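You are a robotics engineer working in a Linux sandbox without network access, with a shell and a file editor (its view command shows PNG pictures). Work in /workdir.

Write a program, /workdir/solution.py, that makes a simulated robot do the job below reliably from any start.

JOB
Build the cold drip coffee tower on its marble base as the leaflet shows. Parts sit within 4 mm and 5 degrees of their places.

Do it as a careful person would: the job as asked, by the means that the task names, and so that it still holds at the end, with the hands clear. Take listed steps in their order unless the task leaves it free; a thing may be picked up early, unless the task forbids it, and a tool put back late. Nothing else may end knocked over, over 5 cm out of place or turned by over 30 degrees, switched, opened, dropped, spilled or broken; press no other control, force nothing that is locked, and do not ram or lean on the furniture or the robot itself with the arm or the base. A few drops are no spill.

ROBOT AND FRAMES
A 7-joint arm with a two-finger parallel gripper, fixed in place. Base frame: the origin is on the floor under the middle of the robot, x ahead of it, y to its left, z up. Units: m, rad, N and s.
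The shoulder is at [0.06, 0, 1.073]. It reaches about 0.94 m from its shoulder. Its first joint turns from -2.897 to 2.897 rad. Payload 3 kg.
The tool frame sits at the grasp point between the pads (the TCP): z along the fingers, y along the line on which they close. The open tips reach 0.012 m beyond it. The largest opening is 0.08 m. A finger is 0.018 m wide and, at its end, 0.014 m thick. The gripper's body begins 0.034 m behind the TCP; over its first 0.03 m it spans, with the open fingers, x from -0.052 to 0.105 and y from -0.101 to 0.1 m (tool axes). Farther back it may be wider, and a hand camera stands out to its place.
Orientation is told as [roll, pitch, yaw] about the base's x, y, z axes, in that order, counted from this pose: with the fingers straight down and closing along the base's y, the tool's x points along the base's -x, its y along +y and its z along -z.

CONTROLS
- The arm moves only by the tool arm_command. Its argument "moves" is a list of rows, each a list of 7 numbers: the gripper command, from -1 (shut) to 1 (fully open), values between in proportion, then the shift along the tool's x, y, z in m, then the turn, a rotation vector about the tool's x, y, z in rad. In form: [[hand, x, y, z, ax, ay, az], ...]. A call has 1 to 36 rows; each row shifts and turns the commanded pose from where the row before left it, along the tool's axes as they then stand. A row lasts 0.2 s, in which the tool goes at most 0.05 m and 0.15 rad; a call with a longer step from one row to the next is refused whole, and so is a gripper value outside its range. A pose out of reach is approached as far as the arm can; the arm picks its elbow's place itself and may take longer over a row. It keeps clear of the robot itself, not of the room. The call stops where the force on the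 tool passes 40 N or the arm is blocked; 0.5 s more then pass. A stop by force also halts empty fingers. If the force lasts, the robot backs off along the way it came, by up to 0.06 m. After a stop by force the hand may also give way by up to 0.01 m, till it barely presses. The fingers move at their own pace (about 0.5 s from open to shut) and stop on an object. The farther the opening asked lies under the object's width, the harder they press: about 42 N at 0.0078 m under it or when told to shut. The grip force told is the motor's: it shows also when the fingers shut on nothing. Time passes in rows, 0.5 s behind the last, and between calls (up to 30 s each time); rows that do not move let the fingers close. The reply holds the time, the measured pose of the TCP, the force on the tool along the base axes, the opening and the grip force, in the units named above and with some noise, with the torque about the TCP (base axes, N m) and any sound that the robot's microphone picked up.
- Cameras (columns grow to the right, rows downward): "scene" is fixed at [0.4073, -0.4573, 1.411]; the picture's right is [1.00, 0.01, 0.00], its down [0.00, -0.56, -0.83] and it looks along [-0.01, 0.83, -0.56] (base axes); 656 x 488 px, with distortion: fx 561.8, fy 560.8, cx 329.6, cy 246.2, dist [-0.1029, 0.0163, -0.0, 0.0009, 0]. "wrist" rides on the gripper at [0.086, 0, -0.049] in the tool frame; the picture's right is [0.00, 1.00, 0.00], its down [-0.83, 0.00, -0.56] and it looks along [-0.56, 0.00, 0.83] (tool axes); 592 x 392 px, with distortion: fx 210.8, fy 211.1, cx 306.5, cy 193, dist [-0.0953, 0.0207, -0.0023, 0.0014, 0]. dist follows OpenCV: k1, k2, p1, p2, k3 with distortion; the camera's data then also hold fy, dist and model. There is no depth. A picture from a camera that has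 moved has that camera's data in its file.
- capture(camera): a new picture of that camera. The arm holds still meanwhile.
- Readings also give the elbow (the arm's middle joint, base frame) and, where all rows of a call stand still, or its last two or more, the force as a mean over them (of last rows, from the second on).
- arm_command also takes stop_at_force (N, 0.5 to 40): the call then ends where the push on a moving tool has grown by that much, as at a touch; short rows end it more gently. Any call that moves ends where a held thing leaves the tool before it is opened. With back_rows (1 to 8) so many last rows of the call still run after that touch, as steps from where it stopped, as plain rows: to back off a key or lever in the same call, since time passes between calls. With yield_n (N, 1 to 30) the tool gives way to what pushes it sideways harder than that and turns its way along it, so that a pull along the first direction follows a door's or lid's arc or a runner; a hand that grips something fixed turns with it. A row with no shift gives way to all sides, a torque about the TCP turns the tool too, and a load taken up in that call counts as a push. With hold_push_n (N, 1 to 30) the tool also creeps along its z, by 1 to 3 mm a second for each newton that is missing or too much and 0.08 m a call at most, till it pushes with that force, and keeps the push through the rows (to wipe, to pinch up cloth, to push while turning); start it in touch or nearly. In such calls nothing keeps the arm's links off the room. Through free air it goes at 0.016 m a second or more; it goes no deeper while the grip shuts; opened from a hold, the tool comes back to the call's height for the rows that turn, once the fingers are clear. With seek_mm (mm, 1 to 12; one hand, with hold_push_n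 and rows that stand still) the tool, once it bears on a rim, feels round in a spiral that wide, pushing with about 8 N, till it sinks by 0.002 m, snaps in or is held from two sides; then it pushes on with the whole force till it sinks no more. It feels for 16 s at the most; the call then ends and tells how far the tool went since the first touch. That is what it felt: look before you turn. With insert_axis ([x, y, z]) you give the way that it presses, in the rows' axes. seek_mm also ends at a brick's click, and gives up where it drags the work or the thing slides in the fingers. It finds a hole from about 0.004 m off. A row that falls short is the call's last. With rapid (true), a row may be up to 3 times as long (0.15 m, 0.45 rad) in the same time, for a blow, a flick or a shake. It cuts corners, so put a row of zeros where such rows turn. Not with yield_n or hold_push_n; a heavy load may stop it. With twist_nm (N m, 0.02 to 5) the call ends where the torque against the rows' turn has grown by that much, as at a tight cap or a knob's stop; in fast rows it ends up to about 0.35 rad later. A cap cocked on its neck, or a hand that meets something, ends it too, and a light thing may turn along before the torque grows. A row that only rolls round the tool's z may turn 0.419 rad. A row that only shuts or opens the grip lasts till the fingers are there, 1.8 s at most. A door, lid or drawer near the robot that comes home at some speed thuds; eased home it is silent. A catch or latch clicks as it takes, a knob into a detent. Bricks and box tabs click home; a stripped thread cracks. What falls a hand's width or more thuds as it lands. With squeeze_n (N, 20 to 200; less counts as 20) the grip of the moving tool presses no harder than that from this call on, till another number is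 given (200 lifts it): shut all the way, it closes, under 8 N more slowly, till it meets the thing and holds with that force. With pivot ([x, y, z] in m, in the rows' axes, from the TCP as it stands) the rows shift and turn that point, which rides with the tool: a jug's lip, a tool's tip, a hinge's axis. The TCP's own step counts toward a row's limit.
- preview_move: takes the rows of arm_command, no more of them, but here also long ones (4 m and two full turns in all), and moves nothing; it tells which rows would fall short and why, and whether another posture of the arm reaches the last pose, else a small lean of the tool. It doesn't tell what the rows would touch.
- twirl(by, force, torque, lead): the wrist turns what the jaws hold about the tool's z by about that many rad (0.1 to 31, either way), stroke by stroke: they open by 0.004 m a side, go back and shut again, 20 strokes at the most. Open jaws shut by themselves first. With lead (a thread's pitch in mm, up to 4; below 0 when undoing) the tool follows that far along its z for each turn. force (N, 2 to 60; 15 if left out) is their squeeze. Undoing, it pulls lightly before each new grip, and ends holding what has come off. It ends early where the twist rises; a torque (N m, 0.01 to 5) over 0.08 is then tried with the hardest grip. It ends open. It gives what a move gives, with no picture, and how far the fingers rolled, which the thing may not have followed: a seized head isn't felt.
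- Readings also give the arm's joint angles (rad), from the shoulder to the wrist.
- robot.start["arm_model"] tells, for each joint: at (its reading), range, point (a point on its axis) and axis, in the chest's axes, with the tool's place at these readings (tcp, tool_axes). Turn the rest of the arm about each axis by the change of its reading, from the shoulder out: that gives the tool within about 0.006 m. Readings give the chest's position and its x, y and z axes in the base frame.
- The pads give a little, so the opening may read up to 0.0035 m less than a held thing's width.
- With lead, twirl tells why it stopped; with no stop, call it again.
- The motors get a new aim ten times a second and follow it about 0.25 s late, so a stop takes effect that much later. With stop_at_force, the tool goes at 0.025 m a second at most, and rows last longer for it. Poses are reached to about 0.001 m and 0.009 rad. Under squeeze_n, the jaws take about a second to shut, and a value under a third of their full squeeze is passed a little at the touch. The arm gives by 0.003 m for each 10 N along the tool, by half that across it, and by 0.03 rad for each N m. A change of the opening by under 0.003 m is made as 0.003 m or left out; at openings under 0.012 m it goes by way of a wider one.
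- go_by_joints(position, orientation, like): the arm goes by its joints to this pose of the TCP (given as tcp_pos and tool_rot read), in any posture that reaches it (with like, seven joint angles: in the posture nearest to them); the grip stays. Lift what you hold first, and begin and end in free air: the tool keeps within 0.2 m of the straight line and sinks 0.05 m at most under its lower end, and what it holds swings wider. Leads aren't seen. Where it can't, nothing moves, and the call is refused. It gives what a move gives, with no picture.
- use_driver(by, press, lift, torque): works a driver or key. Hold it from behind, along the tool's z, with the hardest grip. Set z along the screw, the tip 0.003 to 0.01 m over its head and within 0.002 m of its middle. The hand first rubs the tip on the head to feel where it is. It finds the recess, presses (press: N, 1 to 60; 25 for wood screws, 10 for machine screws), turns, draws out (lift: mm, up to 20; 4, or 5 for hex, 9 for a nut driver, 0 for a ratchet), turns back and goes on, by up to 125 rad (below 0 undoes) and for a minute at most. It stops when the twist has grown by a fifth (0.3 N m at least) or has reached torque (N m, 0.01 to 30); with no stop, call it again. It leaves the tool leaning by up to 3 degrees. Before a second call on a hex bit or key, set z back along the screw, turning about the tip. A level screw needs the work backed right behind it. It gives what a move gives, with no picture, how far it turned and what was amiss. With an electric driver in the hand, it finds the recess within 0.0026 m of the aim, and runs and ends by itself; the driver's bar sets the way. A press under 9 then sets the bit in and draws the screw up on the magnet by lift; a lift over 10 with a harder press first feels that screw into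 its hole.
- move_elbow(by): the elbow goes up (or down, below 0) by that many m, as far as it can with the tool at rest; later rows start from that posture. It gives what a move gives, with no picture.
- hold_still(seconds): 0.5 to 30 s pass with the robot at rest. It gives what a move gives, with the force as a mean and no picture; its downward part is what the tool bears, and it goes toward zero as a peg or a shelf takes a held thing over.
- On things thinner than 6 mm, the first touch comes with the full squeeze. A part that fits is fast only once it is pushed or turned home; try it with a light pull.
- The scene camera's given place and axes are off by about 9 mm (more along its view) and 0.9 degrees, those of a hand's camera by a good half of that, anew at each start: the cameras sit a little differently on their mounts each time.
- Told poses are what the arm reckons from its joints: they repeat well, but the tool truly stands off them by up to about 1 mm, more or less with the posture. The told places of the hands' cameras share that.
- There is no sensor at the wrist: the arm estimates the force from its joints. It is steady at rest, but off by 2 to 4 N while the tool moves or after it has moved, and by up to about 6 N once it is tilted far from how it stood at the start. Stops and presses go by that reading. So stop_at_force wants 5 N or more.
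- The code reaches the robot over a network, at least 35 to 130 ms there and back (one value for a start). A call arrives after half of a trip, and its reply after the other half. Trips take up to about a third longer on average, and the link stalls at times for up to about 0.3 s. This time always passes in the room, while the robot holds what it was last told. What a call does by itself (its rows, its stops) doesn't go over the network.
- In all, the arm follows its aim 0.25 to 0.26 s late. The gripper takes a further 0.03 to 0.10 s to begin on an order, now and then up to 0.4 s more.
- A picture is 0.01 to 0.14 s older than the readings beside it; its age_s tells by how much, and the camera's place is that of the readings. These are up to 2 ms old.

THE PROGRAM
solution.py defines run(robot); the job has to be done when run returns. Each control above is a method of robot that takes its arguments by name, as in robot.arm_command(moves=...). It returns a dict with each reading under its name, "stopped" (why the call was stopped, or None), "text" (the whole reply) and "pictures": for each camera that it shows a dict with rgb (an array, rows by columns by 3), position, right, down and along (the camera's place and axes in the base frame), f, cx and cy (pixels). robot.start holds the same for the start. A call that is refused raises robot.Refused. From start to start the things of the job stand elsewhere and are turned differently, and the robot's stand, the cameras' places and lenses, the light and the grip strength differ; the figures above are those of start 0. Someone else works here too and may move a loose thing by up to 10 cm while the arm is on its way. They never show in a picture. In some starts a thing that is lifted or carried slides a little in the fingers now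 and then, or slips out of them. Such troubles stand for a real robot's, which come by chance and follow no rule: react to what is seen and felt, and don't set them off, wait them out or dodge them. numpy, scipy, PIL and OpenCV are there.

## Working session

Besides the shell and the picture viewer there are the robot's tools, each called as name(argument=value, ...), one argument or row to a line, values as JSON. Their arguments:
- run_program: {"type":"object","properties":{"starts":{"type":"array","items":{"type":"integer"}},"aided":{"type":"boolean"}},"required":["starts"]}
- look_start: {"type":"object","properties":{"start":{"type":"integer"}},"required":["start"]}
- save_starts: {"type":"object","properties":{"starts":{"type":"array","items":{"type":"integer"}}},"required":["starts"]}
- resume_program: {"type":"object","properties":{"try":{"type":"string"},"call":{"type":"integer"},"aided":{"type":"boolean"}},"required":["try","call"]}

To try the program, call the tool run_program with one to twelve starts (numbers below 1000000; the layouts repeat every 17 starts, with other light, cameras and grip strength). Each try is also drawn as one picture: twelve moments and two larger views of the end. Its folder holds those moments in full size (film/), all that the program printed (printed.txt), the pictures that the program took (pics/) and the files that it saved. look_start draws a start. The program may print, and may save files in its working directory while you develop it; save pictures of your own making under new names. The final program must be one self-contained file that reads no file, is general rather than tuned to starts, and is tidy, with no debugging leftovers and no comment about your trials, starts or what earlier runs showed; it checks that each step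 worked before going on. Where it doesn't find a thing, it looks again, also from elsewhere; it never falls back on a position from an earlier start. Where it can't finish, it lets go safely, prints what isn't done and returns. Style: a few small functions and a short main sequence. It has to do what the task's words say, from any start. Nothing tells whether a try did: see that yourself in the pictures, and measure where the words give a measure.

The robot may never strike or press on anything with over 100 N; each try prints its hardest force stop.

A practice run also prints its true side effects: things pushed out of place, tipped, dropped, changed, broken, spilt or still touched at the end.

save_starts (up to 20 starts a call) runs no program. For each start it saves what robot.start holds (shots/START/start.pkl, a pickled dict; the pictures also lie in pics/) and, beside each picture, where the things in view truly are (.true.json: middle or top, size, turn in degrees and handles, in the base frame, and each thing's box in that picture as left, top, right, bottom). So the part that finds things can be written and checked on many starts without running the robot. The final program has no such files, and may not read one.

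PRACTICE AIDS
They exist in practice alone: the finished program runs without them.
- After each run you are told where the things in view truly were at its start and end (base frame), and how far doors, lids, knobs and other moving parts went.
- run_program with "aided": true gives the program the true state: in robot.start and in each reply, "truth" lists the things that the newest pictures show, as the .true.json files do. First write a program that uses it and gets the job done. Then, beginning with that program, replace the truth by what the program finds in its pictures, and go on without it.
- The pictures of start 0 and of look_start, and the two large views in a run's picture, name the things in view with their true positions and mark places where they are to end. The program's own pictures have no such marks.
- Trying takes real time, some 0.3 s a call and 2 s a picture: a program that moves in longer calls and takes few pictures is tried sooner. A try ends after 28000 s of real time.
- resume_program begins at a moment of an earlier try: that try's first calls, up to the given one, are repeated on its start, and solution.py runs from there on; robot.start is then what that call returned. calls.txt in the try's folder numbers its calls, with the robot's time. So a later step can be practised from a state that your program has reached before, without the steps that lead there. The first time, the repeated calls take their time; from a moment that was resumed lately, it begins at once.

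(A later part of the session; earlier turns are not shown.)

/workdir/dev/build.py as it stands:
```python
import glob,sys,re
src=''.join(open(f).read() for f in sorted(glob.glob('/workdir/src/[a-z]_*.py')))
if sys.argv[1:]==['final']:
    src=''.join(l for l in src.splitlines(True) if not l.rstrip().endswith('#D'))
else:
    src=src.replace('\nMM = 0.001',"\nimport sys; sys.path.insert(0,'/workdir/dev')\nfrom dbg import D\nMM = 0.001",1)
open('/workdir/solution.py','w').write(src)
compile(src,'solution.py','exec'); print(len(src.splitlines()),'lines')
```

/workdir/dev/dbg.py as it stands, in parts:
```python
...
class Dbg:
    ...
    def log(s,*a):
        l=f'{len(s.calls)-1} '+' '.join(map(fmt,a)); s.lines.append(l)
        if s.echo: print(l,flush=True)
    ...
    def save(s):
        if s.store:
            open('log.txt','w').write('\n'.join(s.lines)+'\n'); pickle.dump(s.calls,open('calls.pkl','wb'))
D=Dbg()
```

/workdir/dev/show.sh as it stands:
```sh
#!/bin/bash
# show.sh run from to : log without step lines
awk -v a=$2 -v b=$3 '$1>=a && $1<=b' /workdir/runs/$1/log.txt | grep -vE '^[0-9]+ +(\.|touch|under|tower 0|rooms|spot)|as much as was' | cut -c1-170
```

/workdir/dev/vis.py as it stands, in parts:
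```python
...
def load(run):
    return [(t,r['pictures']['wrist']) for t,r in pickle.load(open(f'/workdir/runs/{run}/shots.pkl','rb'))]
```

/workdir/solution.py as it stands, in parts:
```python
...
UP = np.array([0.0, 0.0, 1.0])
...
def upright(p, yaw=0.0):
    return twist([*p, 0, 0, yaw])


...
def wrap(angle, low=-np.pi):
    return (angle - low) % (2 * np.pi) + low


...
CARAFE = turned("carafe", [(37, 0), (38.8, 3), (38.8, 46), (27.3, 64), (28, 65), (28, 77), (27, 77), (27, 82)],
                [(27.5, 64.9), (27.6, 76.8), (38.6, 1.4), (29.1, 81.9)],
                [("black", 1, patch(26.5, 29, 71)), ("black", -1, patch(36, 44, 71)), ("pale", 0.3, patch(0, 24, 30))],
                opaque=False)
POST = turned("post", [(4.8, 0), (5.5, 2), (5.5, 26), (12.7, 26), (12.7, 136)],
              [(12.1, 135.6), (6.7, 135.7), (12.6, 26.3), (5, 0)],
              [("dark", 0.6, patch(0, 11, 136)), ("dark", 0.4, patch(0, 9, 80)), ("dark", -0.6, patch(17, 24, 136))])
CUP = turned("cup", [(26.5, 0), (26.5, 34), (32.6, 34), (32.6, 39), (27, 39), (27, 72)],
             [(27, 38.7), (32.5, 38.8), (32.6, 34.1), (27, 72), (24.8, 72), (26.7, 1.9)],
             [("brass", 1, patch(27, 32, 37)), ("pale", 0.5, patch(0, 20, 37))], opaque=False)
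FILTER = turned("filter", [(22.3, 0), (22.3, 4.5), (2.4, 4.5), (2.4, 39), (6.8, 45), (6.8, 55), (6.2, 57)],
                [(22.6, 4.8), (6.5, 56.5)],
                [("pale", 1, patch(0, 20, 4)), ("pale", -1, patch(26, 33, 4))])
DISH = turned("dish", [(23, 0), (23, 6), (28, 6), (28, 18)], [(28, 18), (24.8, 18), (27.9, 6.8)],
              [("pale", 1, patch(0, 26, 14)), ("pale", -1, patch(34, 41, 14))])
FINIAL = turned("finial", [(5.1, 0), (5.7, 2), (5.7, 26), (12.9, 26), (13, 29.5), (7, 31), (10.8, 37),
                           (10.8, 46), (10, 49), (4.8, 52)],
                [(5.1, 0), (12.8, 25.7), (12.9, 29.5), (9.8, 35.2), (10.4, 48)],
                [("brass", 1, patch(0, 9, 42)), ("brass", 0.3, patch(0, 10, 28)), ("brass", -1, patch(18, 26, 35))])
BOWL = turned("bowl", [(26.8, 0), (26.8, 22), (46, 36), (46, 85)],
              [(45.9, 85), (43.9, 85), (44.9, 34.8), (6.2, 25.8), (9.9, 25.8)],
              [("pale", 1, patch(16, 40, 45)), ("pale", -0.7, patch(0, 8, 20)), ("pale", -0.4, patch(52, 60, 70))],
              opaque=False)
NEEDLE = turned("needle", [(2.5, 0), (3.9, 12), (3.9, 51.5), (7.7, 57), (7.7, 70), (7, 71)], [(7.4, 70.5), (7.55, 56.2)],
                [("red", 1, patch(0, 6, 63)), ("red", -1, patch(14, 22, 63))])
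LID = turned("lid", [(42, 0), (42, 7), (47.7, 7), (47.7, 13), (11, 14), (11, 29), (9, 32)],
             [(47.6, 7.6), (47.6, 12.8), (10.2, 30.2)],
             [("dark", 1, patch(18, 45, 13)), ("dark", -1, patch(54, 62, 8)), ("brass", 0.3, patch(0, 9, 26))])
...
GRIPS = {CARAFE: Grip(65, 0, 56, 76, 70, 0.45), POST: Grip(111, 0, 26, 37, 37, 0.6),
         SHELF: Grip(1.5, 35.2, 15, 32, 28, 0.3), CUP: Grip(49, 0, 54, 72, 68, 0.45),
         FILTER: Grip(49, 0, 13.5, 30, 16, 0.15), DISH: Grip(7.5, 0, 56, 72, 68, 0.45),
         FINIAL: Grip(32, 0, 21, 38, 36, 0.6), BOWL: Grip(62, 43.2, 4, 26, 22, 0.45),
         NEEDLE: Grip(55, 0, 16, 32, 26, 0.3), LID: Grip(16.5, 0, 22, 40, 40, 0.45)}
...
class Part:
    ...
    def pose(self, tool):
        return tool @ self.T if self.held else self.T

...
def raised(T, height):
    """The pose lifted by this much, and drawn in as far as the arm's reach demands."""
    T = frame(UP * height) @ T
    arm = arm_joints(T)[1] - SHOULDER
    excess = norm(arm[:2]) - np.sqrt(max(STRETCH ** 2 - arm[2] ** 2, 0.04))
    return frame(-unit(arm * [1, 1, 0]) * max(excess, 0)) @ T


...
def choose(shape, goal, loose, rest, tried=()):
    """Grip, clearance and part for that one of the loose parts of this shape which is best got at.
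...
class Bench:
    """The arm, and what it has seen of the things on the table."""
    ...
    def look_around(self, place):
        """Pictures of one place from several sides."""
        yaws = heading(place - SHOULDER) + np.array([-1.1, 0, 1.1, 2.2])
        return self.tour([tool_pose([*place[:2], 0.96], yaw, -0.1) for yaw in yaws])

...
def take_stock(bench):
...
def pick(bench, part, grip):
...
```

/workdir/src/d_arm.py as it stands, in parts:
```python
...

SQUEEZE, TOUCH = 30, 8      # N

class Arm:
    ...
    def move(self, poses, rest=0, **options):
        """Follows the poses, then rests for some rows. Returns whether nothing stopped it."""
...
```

```bash
cd /workdir; python3 dev/build.py; python3 - <<'E'
import pickle,cv2,numpy as np
ims=[]
for r,a,nm in (('120',80,'carafe'),('122',81,'carafe'),('123',311,'disc'),('124',628,'finial')):
    c=pickle.load(open(f'runs/024_start{r}/calls.pkl','rb'))
    L=[(i,x) for i,(n,k,x) in enumerate(c) if n=='capture' and i>a][:3]
    print(r,[ {k:t[k] for k in t if k!='box'} for t in L[1][1]['truth'] if nm in t['name'] and t['tilt']>20])
    ims.append(np.hstack([x['pictures']['wrist']['rgb'][:330,40:560,::-1] for i,x in L]))
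cv2.imwrite('tmp/l.png',np.vstack(ims))
E
```

```text
1275 lines
120 [{'name': 'small glass carafe', 'centre': [0.241, 0.702, 0.779], 'size': [0.078, 0.078, 0.082], 'yaw': 72.0, 'tilt': 90, 'foot_top_z': [0.728, 0.83]}]
122 [{'name': 'small glass carafe', 'centre': [0.164, 0.669, 0.779], 'size': [0.078, 0.078, 0.082], 'yaw': -116.0, 'tilt': 90, 'foot_top_z': [0.726, 0.832]}]
123 [{'name': 'steel filter disc', 'centre': [0.681, 0.18, 0.755], 'size': [0.045, 0.045, 0.057], 'yaw': -57.0, 'tilt': 107, 'foot_top_z': [0.718, 0.792]}]
124 [{'name': 'brass finial', 'centre': [0.563, 0.364, 0.753], 'size': [0.026, 0.026, 0.052], 'yaw': -146.0, 'tilt': 97, 'foot_top_z': [0.733, 0.773]}]
```

View /workdir/tmp/l.png

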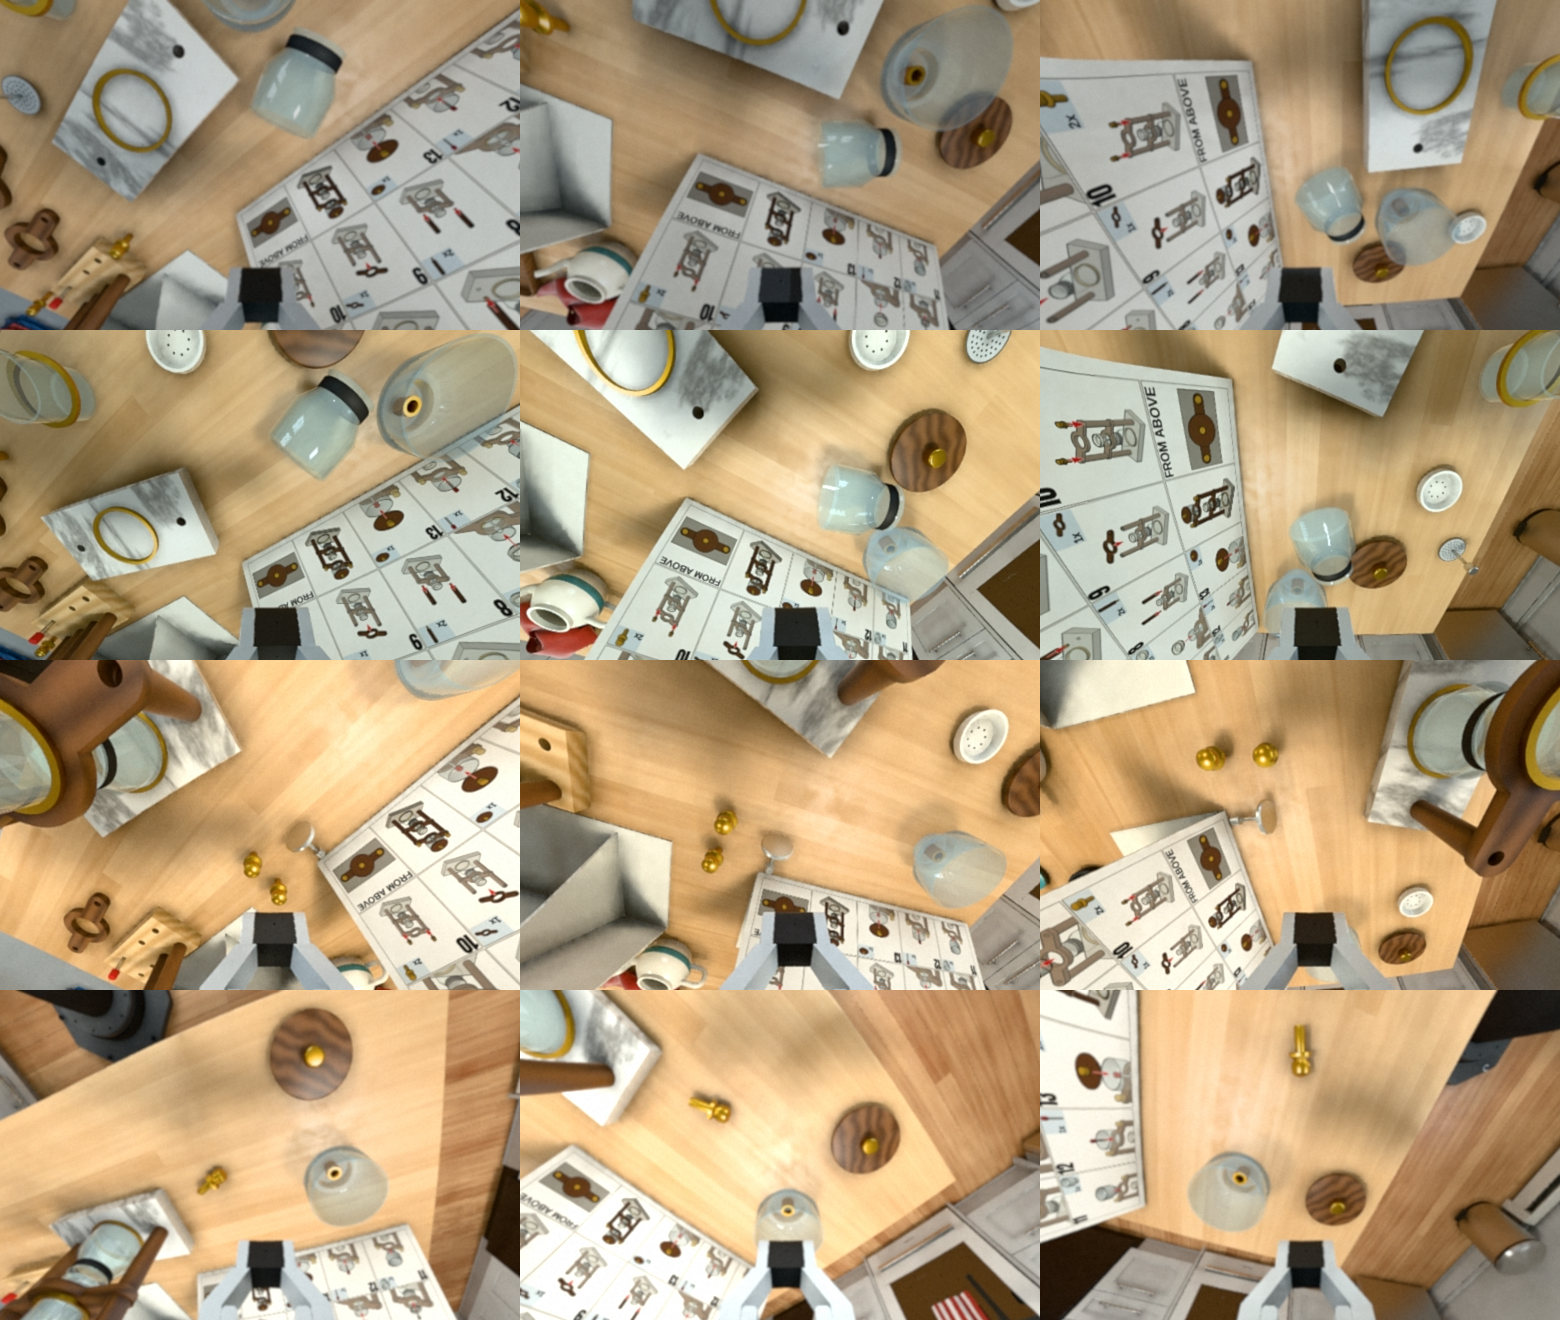

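```bash
cd /workdir; python3 - <<'E'
import pickle,re
for r in ('022_start104','024_start118','024_start124','024_start127','021_start51'):
    c=pickle.load(open(f'runs/{r}/calls.pkl','rb'))
    L=[int(l.split()[0]) for l in open(f'runs/{r}/log.txt') if 'slipped' in l or 'left the' in l]
    for i in sorted(set(L)):
        before=[x for n,k,x in c[:i] if n=='capture'][-1]['truth']; after=[x for n,k,x in c[i:] if n=='capture'][1]['truth']
        B={(t['name'],tuple(round(v,2) for v in t['centre'])) for t in c[0][2]['truth']+before}
        print(r,i,c[i][0],c[i][2].get('tcp_pos'),c[i][2].get('tool_rot'),[(t['name'],t['centre'],t['tilt']) for t in after if (t['name'],tuple(round(v,2) for v in t['centre'])) not in B][-3:])
E
dev/show.sh 024_start127 670 740 | head -20; python3 - <<'E'
import pickle,glob
for f in sorted(glob.glob('/workdir/runs/024_*/calls.pkl')):
    c=pickle.load(open(f,'rb')); g=[x['grip_force'] for n,k,x in c[60:130] if n=='arm_command' and x['grip_force']>5 and x['gripper_width']>.01]; print(f[-18:-10],sorted(g)[len(g)//2],end='; ')
E
```

```text
022_start104 478 arm_command [0.4852, -0.1994, 1.061] [-0.004, 0.004, -0.851] []
024_start118 293 arm_command [0.4419, 0.0596, 1.0374] [0.003, 0.003, 0.162] []
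024_start118 581 arm_command [0.4529, 0.1307, 0.8208] [0.0, 0.148, 0.342] []
024_start124 152 arm_command [0.7085, -0.1532, 0.9025] [0.0, -0.599, 0.871] [('teapot leaflet', [0.854, -0.08, 0.873], 0)]
024_start124 627 arm_command [0.5252, 0.4594, 0.9338] [-0.004, -0.146, 0.697] [('brass finial', [0.563, 0.364, 0.753], 97)]
024_start127 681 go_by_joints [0.2462, 0.6186, 1.1517] [-0.009, 0.0, 1.302] [('walnut tower lid', [0.267, 0.645, 0.756], 0)]
021_start51 375 arm_command [0.2198, 0.5236, 0.7889] [0.002, -0.003, 1.328] []
021_start51 379 capture None None []
678  width 0.0208 [0.60 0.40 0.80]
679  placing 40 [0.09 0.00]
681 HEARD thud
681 the held thing left the tool; the commanded pose is now the measured one [13.0 -2.00 0.10] [0.25 0.62 1.15]
681 TROUBLE the lid has slipped out of the fingers
682 miss 12.4 0.0228 [0.65 1.28 1.15 0.02 -0.00] [0.65 1.30 1.15 0.02 0.00]
698 found ((lid <-0.6 -0.5 -0.6>)) missing ()
698 STEP 15 lid 15.2 [0.40 -0.30]
703  seen 0.472 <-0.7 -0.0 0.4>
705  seen 0.378 <-0.7 -0.4 0.9>
713  width 0.0208 [1.20 -1.50 0.00]
714  placing 40 [0.07 -0.30]
718  held 0.562 <-0.2 0.2 0.3> d[-0.30 0.08 0.19] tilt 0.2  
720  held 0.586 <-0.1 -0.1 0.7> d[-0.02 0.03 0.10] tilt 0.2  
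727  down -0.319 <-0.8 0.5 -15.5> [2.30 0.60 7.00]
732  placed 0.547 <0.0 0.0 1.2> d[-0.40 -0.25 0.00] tilt 0.0
start113 29.5; start118 26.9; start119 29.0; start120 31.6; start121 25.4; start122 22.8; start123 22.9; start124 23.0; start125 23.9; start126 27.0; start127 28.9; start128 29.8; 
```

```bash
cd /workdir; sed -i 's/^SQUEEZE, TOUCH = 30, 8 /SQUEEZE, TOUCH = 45, 8 /' src/d_arm.py; python3 dev/build.py; cat > dev/dropall.txt <<'E'


def run(robot):
    robot = D.wrap(robot)
    bench = Bench(robot); arm = bench.arm
    rng = np.random.default_rng(int(abs(arm.pose[0, 3]) * 1e5))
    try:
        take_stock(bench)
        for shape in [CARAFE, CUP, FILTER, DISH, BOWL, LID, FINIAL, FINIAL, NEEDLE, POST, POST, POST, POST]:
            try:
                goal = upright(bench.tower[0].T[:3, 3] + UP * 0.2)
                grip, room, part = choose(shape, goal, bench.loose, bench.tower + bench.fixed)
                if grip is None: continue
                pick(bench, part, grip)
                h = rng.uniform(0.04, 0.22)
                here = arm.pose[:3, 3]
                arm.load = None
                arm.move([raised(arm.pose, h)])
                arm.hand = min(GRIPS[shape].opening / 40 - 1 + .2, 1)
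                arm.move([raised(arm.pose, 0.05)], rest=5)
                D.log("DROP", shape.name, h, here)
                bench.look_around(here)
                D.log("LOOKED")
            except Trouble as t:
                D.log("TROUBLE", t)
    finally:
        D.save()
E
cat dev/dropall.txt >> solution.py
```

```text
1275 lines
```

run_program(
  starts=[129,130,131,132,133,134],
  aided=true,
)

```text
start 129: the program ran to its end; ended at 780 s after 531 calls; force stops 0; side effects: dt post was dropped, not set down; dt finial was dropped, not set down; dt cup was dropped, not set down; dt carafe was dropped, not set down; dt post was dropped, not set down; dt bowl was dropped, not set down; picture: runs/027_start129/film.png
truly, at the start (base frame, m): marble tower base middle [0.36, 0.349, 0.758], turned -155.0 degrees; walnut post middle [0.609, 0.32, 0.81], turned -45.0 degrees; walnut post middle [0.645, 0.284, 0.81], turned -45.0 degrees; walnut post middle [0.68, 0.249, 0.81], turned -45.0 degrees; walnut post middle [0.716, 0.214, 0.81], turned -45.0 degrees; walnut ring shelf middle [0.618, 0.109, 0.746], turned -41.0 degrees; brass finial middle [0.494, 0.439, 0.766], turned 21.0 degrees; walnut ring shelf middle [0.459, 0.088, 0.746], turned 142.0 degrees; brass finial middle [0.742, 0.157, 0.766], turned -124.0 degrees; small glass carafe middle [0.192, 0.693, 0.781], turned 59.0 degrees; glass grounds cup middle [0.27, 0.473, 0.776], turned -54.0 degrees; steel filter disc middle [0.113, 0.44, 0.768], turned -34.0 degrees; white drip dish middle [0.054, 0.638, 0.749], turned -178.0 degrees; glass water bowl middle [0.33, 0.559, 0.782], turned -136.0 degrees; red valve needle middle [0.66, 0.193, 0.775], turned -45.0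 degrees; walnut tower lid middle [0.135, 0.568, 0.756], turned -43.0 degrees
truly, at the end (base frame, m): marble tower base middle [0.36, 0.349, 0.758], turned -155.0 degrees; walnut post middle [0.609, 0.32, 0.81], turned -34.0 degrees; walnut post middle [0.645, 0.284, 0.81], turned -45.0 degrees; walnut post middle [0.68, 0.249, 0.81], turned -46.0 degrees; walnut post middle [0.716, 0.214, 0.81], turned -45.0 degrees; walnut ring shelf middle [0.618, 0.109, 0.746], turned -41.0 degrees; brass finial middle [0.517, 0.409, 0.753], turned 41.0 degrees; walnut ring shelf middle [0.459, 0.088, 0.746], turned 142.0 degrees; brass finial middle [0.776, 0.155, 0.753], turned -90.0 degrees; small glass carafe middle [0.198, 0.687, 0.781], turned 60.0 degrees; glass grounds cup middle [0.27, 0.473, 0.776], turned -54.0 degrees; steel filter disc middle [0.035, 0.476, 0.755], turned -178.0 degrees; white drip dish middle [0.055, 0.637, 0.749], turned -178.0 degrees; glass water bowl middle [0.372, 0.536, 0.782], turned -126.0 degrees; red valve needle middle [0.66, 0.193, 0.775], turned -54.0 degrees; walnut tower lid middle [0.134, 0.567, 0.756], turned -43.0 degrees

start 130: the program ran to its end; ended at 720 s after 501 calls; force stops 0; side effects: dt post was dropped, not set down; dt bowl was dropped, not set down; dt post was dropped, not set down; dt finial was dropped, not set down; dt post was dropped, not set down; dt carafe was dropped, not set down; picture: runs/027_start130/film.png
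truly, at the start (base frame, m): marble tower base middle [0.275, 0.503, 0.758], turned -71.0 degrees; walnut post middle [0.502, 0.439, 0.81], turned -45.0 degrees; walnut post middle [0.537, 0.404, 0.81], turned -45.0 degrees; walnut post middle [0.573, 0.368, 0.81], turned -45.0 degrees; walnut post middle [0.608, 0.333, 0.81], turned -45.0 degrees; walnut ring shelf middle [0.512, 0.218, 0.746], turned -42.0 degrees; brass finial middle [0.352, 0.355, 0.766], turned 123.0 degrees; walnut ring shelf middle [0.347, 0.224, 0.746], turned -46.0 degrees; brass finial middle [0.648, 0.281, 0.766], turned -7.0 degrees; small glass carafe middle [0.074, 0.609, 0.781], turned 35.0 degrees; glass grounds cup middle [-0.016, 0.562, 0.776], turned 136.0 degrees; steel filter disc middle [0.155, 0.373, 0.768], turned 36.0 degrees; white drip dish middle [0.092, 0.452, 0.749], turned 70.0 degrees; glass water bowl middle [0.053, 0.818, 0.782], turned -152.0 degrees; red valve needle middle [0.552, 0.313, 0.775], turned -45.0 degrees; walnut tower lid middle [-0.004, 0.701, 0.756], turned 49.0 degrees
truly, at the end (base frame, m): marble tower base middle [0.275, 0.503, 0.758], turned -71.0 degrees; walnut post middle [0.501, 0.439, 0.81], turned -45.0 degrees; walnut post middle [0.596, 0.457, 0.765], turned -51.0 degrees; walnut post middle [0.572, 0.368, 0.81], turned -54.0 degrees; walnut post middle [0.608, 0.333, 0.81], turned -45.0 degrees; walnut ring shelf middle [0.512, 0.218, 0.746], turned -42.0 degrees; brass finial middle [0.33, 0.359, 0.753], turned 22.0 degrees; walnut ring shelf middle [0.347, 0.224, 0.746], turned -46.0 degrees; brass finial middle [0.649, 0.342, 0.753], turned -128.0 degrees; small glass carafe middle [0.076, 0.61, 0.781], turned 35.0 degrees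; glass grounds cup middle [-0.016, 0.564, 0.776], turned 136.0 degrees; steel filter disc middle [0.158, 0.369, 0.769], turned 36.0 degrees; white drip dish middle [0.092, 0.45, 0.749], turned 70.0 degrees; glass water bowl middle [0.121, 0.77, 0.782], turned 162.0 degrees; red valve needle middle [0.552, 0.312, 0.775], turned -44.0 degrees; walnut tower lid middle [-0.004, 0.701, 0.756], turned 49.0 degrees

start 131: the program ran to its end; ended at 699 s after 519 calls; force stops 0; side effects: dt post was dropped, not set down; dt lid was dropped, not set down; dt post was dropped, not set down; dt bowl was dropped, not set down; dt finial was dropped, not set down; picture: runs/027_start131/film.png
truly, at the start (base frame, m): marble tower base middle [0.629, 0.035, 0.758], turned -87.0 degrees; walnut post middle [0.756, -0.165, 0.81], turned -89.0 degrees; walnut post middle [0.757, -0.215, 0.81], turned -89.0 degrees; walnut post middle [0.759, -0.265, 0.81], turned -89.0 degrees; walnut post middle [0.76, -0.315, 0.81], turned -89.0 degrees; walnut ring shelf middle [0.596, -0.264, 0.746], turned -87.0 degrees; brass finial middle [0.698, -0.375, 0.766], turned -11.0 degrees; walnut ring shelf middle [0.451, -0.208, 0.746], turned -95.0 degrees; brass finial middle [0.703, -0.216, 0.768], turned -89.0 degrees; small glass carafe middle [0.671, 0.233, 0.781], turned 139.0 degrees; glass grounds cup middle [0.497, 0.223, 0.776], turned 111.0 degrees; steel filter disc middle [0.508, -0.016, 0.768], turned 65.0 degrees; white drip dish middle [0.495, 0.39, 0.749], turned 5.0 degrees; glass water bowl middle [0.717, 0.377, 0.782], turned -92.0 degrees; red valve needle middle [0.705, -0.291, 0.775], turned -89.0 degrees; walnut tower lid middle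 [0.6, 0.36, 0.756], turned -90.0 degrees
truly, at the end (base frame, m): marble tower base middle [0.629, 0.035, 0.758], turned -87.0 degrees; walnut post middle [0.756, -0.165, 0.81], turned -89.0 degrees; walnut post middle [0.757, -0.215, 0.81], turned -89.0 degrees; walnut post middle [0.758, -0.264, 0.81], turned -89.0 degrees; walnut post middle [0.76, -0.314, 0.81], turned -89.0 degrees; walnut ring shelf middle [0.596, -0.264, 0.746], turned -87.0 degrees; brass finial middle [0.735, -0.39, 0.753], turned 95.0 degrees; walnut ring shelf middle [0.451, -0.208, 0.746], turned -95.0 degrees; brass finial middle [0.703, -0.216, 0.768], turned -89.0 degrees; small glass carafe middle [0.672, 0.233, 0.781], turned 139.0 degrees; glass grounds cup middle [0.495, 0.223, 0.776], turned 111.0 degrees; steel filter disc middle [0.497, -0.019, 0.769], turned 65.0 degrees; white drip dish middle [0.495, 0.39, 0.749], turned 5.0 degrees; glass water bowl middle [0.671, 0.425, 0.782], turned -113.0 degrees; red valve needle middle [0.705, -0.291, 0.775], turned -91.0 degrees; walnut tower lid middle [0.6, 0.36, 0.756], turned -90.0 degrees

start 132: the program ran to its end; ended at 747 s after 527 calls; force stops 0; side effects: dt finial was dropped, not set down; dt cup was dropped, not set down; dt post was dropped, not set down; dt finial was dropped, not set down; dt lid was dropped, not set down; dt carafe was dropped, not set down; picture: runs/027_start132/film.png
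truly, at the start (base frame, m): marble tower base middle [0.494, 0.506, 0.758], turned 44.0 degrees; walnut post middle [0.68, 0.461, 0.81], turned -45.0 degrees; walnut post middle [0.716, 0.426, 0.81], turned -45.0 degrees; walnut post middle [0.751, 0.39, 0.81], turned -45.0 degrees; walnut post middle [0.786, 0.355, 0.81], turned -45.0 degrees; walnut ring shelf middle [0.643, 0.288, 0.746], turned -47.0 degrees; brass finial middle [0.372, 0.413, 0.766], turned -4.0 degrees; walnut ring shelf middle [0.536, 0.241, 0.746], turned 136.0 degrees; brass finial middle [0.829, 0.312, 0.766], turned 79.0 degrees; small glass carafe middle [0.421, 0.636, 0.781], turned -116.0 degrees; glass grounds cup middle [0.254, 0.553, 0.776], turned -47.0 degrees; steel filter disc middle [0.28, 0.452, 0.768], turned -156.0 degrees; white drip dish middle [0.137, 0.602, 0.749], turned -48.0 degrees; glass water bowl middle [0.233, 0.809, 0.782], turned 135.0 degrees; red valve needle middle [0.73, 0.335, 0.775], turned -45.0 degrees; walnut tower lid middle [0.101, 0.76, 0.756], turned 35.0 degrees
truly, at the end (base frame, m): marble tower base middle [0.494, 0.506, 0.758], turned 44.0 degrees; walnut post middle [0.68, 0.461, 0.81], turned -45.0 degrees; walnut post middle [0.776, 0.472, 0.766], turned -55.0 degrees; walnut post middle [0.751, 0.391, 0.81], turned -48.0 degrees; walnut post middle [0.785, 0.355, 0.81], turned -45.0 degrees; walnut ring shelf middle [0.643, 0.288, 0.746], turned -47.0 degrees; brass finial middle [0.314, 0.447, 0.753], turned -177.0 degrees; walnut ring shelf middle [0.536, 0.241, 0.746], turned 136.0 degrees; brass finial middle [0.854, 0.297, 0.753], turned 67.0 degrees; small glass carafe middle [0.461, 0.602, 0.788], turned -130.0 degrees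; glass grounds cup middle [0.254, 0.552, 0.776], turned -47.0 degrees; steel filter disc middle [0.282, 0.452, 0.769], turned -157.0 degrees; white drip dish middle [0.138, 0.601, 0.749], turned -48.0 degrees; glass water bowl middle [0.194, 0.834, 0.782], turned 140.0 degrees; red valve needle middle [0.732, 0.335, 0.776], turned -36.0 degrees; walnut tower lid middle [0.101, 0.76, 0.756], turned 35.0 degrees

start 133: the program ran to its end; ended at 692 s after 497 calls; force stops 0; side effects: dt finial was dropped, not set down; dt post was dropped, not set down; dt finial was dropped, not set down; dt carafe was dropped, not set down; dt post was dropped, not set down; dt post was dropped, not set down; picture: runs/027_start133/film.png
truly, at the start (base frame, m): marble tower base middle [0.38, 0.575, 0.758], turned 134.0 degrees; walnut post middle [0.562, 0.45, 0.81], turned -47.0 degrees; walnut post middle [0.596, 0.414, 0.81], turned -47.0 degrees; walnut post middle [0.631, 0.377, 0.81], turned -47.0 degrees; walnut post middle [0.665, 0.341, 0.81], turned -47.0 degrees; walnut ring shelf middle [0.505, 0.202, 0.746], turned 45.0 degrees; brass finial middle [0.262, 0.528, 0.766], turned 26.0 degrees; walnut ring shelf middle [0.313, 0.289, 0.746], turned 138.0 degrees; brass finial middle [0.306, 0.491, 0.766], turned -148.0 degrees; small glass carafe middle [0.133, 0.635, 0.781], turned 153.0 degrees; glass grounds cup middle [0.361, 0.413, 0.776], turned 168.0 degrees; steel filter disc middle [0.128, 0.492, 0.768], turned -24.0 degrees; white drip dish middle [0.019, 0.592, 0.749], turned -81.0 degrees; glass water bowl middle [0.151, 0.81, 0.782], turned -40.0 degrees; red valve needle middle [0.609, 0.322, 0.775], turned -47.0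 degrees; walnut tower lid middle [-0.011, 0.732, 0.756], turned 128.0 degrees
truly, at the end (base frame, m): marble tower base middle [0.38, 0.575, 0.758], turned 134.0 degrees; walnut post middle [0.562, 0.451, 0.81], turned -47.0 degrees; walnut post middle [0.596, 0.414, 0.81], turned -46.0 degrees; walnut post middle [0.63, 0.377, 0.81], turned -50.0 degrees; walnut post middle [0.722, 0.39, 0.766], turned -52.0 degrees; walnut ring shelf middle [0.505, 0.202, 0.746], turned 45.0 degrees; brass finial middle [0.154, 0.568, 0.753], turned 76.0 degrees; walnut ring shelf middle [0.313, 0.289, 0.746], turned 138.0 degrees; brass finial middle [0.307, 0.491, 0.766], turned -148.0 degrees; small glass carafe middle [0.118, 0.505, 0.784], turned -164.0 degrees; glass grounds cup middle [0.362, 0.414, 0.776], turned 168.0 degrees; steel filter disc middle [0.129, 0.461, 0.769], turned -33.0 degrees; white drip dish middle [0.018, 0.59, 0.749], turned -81.0 degrees; glass water bowl middle [0.111, 0.761, 0.782], turned -41.0 degrees; red valve needle middle [0.609, 0.323, 0.775], turned -46.0 degrees; walnut tower lid middle [-0.013, 0.734, 0.756], turned 128.0 degrees

start 134: the program ran to its end; ended at 662 s after 478 calls; force stops 0; side effects: dt post was dropped, not set down; dt bowl was dropped, not set down; dt post was dropped, not set down; dt finial was dropped, not set down; dt carafe was dropped, not set down; dt post was dropped, not set down; picture: runs/027_start134/film.png
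truly, at the start (base frame, m): marble tower base middle [0.276, 0.561, 0.758], turned 35.0 degrees; walnut post middle [0.557, 0.436, 0.81], turned -42.0 degrees; walnut post middle [0.594, 0.403, 0.81], turned -42.0 degrees; walnut post middle [0.631, 0.369, 0.81], turned -42.0 degrees; walnut post middle [0.668, 0.335, 0.81], turned -42.0 degrees; walnut ring shelf middle [0.516, 0.276, 0.746], turned -42.0 degrees; brass finial middle [0.472, 0.545, 0.766], turned 22.0 degrees; walnut ring shelf middle [0.345, 0.28, 0.746], turned 140.0 degrees; brass finial middle [0.454, 0.463, 0.766], turned -125.0 degrees; small glass carafe middle [0.207, 0.717, 0.781], turned -46.0 degrees; glass grounds cup middle [0.134, 0.632, 0.776], turned 140.0 degrees; steel filter disc middle [0.078, 0.554, 0.768], turned 172.0 degrees; white drip dish middle [0.014, 0.616, 0.749], turned -137.0 degrees; glass water bowl middle [0.149, 0.812, 0.782], turned -44.0 degrees; red valve needle middle [0.613, 0.312, 0.775], turned -42.0 degrees; walnut tower lid middle [-0.012, 0.759, 0.756], turned 126.0 degrees
truly, at the end (base frame, m): marble tower base middle [0.276, 0.561, 0.758], turned 35.0 degrees; walnut post middle [0.557, 0.436, 0.81], turned -43.0 degrees; walnut post middle [0.594, 0.402, 0.81], turned -45.0 degrees; walnut post middle [0.631, 0.369, 0.81], turned -43.0 degrees; walnut post middle [0.668, 0.335, 0.81], turned -42.0 degrees; walnut ring shelf middle [0.516, 0.276, 0.746], turned -42.0 degrees; brass finial middle [0.46, 0.572, 0.753], turned 19.0 degrees; walnut ring shelf middle [0.345, 0.28, 0.746], turned 140.0 degrees; brass finial middle [0.466, 0.418, 0.753], turned -172.0 degrees; small glass carafe middle [0.216, 0.707, 0.781], turned -52.0 degrees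; glass grounds cup middle [0.135, 0.631, 0.776], turned 140.0 degrees; steel filter disc middle [0.081, 0.554, 0.769], turned 172.0 degrees; white drip dish middle [0.014, 0.616, 0.749], turned -137.0 degrees; glass water bowl middle [0.023, 0.83, 0.782], turned 101.0 degrees; red valve needle middle [0.613, 0.313, 0.775], turned -33.0 degrees; walnut tower lid middle [-0.012, 0.759, 0.756], turned 126.0 degrees
```

```bash
cd /workdir; python3 dev/build.py; python3 - <<'E'
import pickle,cv2,numpy as np,glob
ims=[]
for d in sorted(glob.glob('runs/027_*')):
    c=pickle.load(open(d+'/calls.pkl','rb')); L=[l.split() for l in open(d+'/log.txt')]
    print(d[-3:],[' '.join(l) for l in L if l[1]=='TROUBLE'])
    seen=set()
    for l in L:
        if l[1]=='DROP':
            a=int(l[0]); V=[x for n,k,x in c[a:a+18] if n=='capture'][:4]
            T={tuple(t['centre']):t for x in V for t in x['truth'] if t['tilt']>8 and t['name'].split()[-1]==l[2].replace('filter','disc')}
            for k,t in T.items():
                if k in seen: continue
                seen.add(k); print('   ',a,l[2],l[3],k,t['tilt'],t['yaw'])
                if l[2]!='finial': ims.append(V[1]['pictures']['wrist']['rgb'][:330,60:540,::-1])
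while len(ims)%3: ims.append(ims[0]*0)
cv2.imwrite('tmp/l.png',np.vstack([np.hstack(ims[i:i+3]) for i in range(0,len(ims),3)]))
E
```

```text
1275 lines
129 []
    148 filter 0.134 (0.035, 0.476, 0.755) 107 -178.0
    222 bowl 0.212 (0.372, 0.536, 0.782) 62 -126.0
    296 finial 0.187 (0.517, 0.409, 0.753) 97 41.0
    329 finial 0.079 (0.776, 0.155, 0.753) 97 -90.0
130 ['249 TROUBLE something is in the way to the lid']
    222 bowl 0.193 (0.085, 0.73, 0.782) 62 -153.0
    267 finial 0.0907 (0.33, 0.359, 0.753) 97 22.0
    300 finial 0.137 (0.649, 0.342, 0.754) 93 -129.0
    449 post 0.107 (0.596, 0.457, 0.765) 99 -51.0
131 []
    220 bowl 0.126 (0.671, 0.425, 0.782) 62 -113.0
    288 finial 0.103 (0.735, -0.39, 0.753) 97 95.0
132 []
    84 carafe 0.126 (0.461, 0.602, 0.788) 72 -130.0
    219 bowl 0.0546 (0.194, 0.834, 0.782) 62 140.0
    293 finial 0.152 (0.314, 0.447, 0.753) 97 -177.0
    332 finial 0.212 (0.854, 0.297, 0.753) 97 67.0
    440 post 0.193 (0.776, 0.472, 0.766) 99 -55.0
133 ['136 TROUBLE the filter is not where it was']
    81 carafe 0.141 (0.118, 0.505, 0.784) 174 -164.0
    186 bowl 0.0768 (0.111, 0.761, 0.782) 62 -41.0
    297 finial 0.126 (0.154, 0.568, 0.753) 97 76.0
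    370 post 0.093 (0.719, 0.393, 0.766) 99 -47.0
    481 post 0.181 (0.722, 0.39, 0.766) 99 -52.0
134 ['175 TROUBLE something is in the way to the dish', '225 TROUBLE something is in the way to the lid']
    196 bowl 0.204 (0.023, 0.83, 0.782) 62 101.0
    242 finial 0.0526 (0.466, 0.418, 0.753) 97 -172.0
    276 finial 0.147 (0.46, 0.572, 0.753) 97 19.0
```

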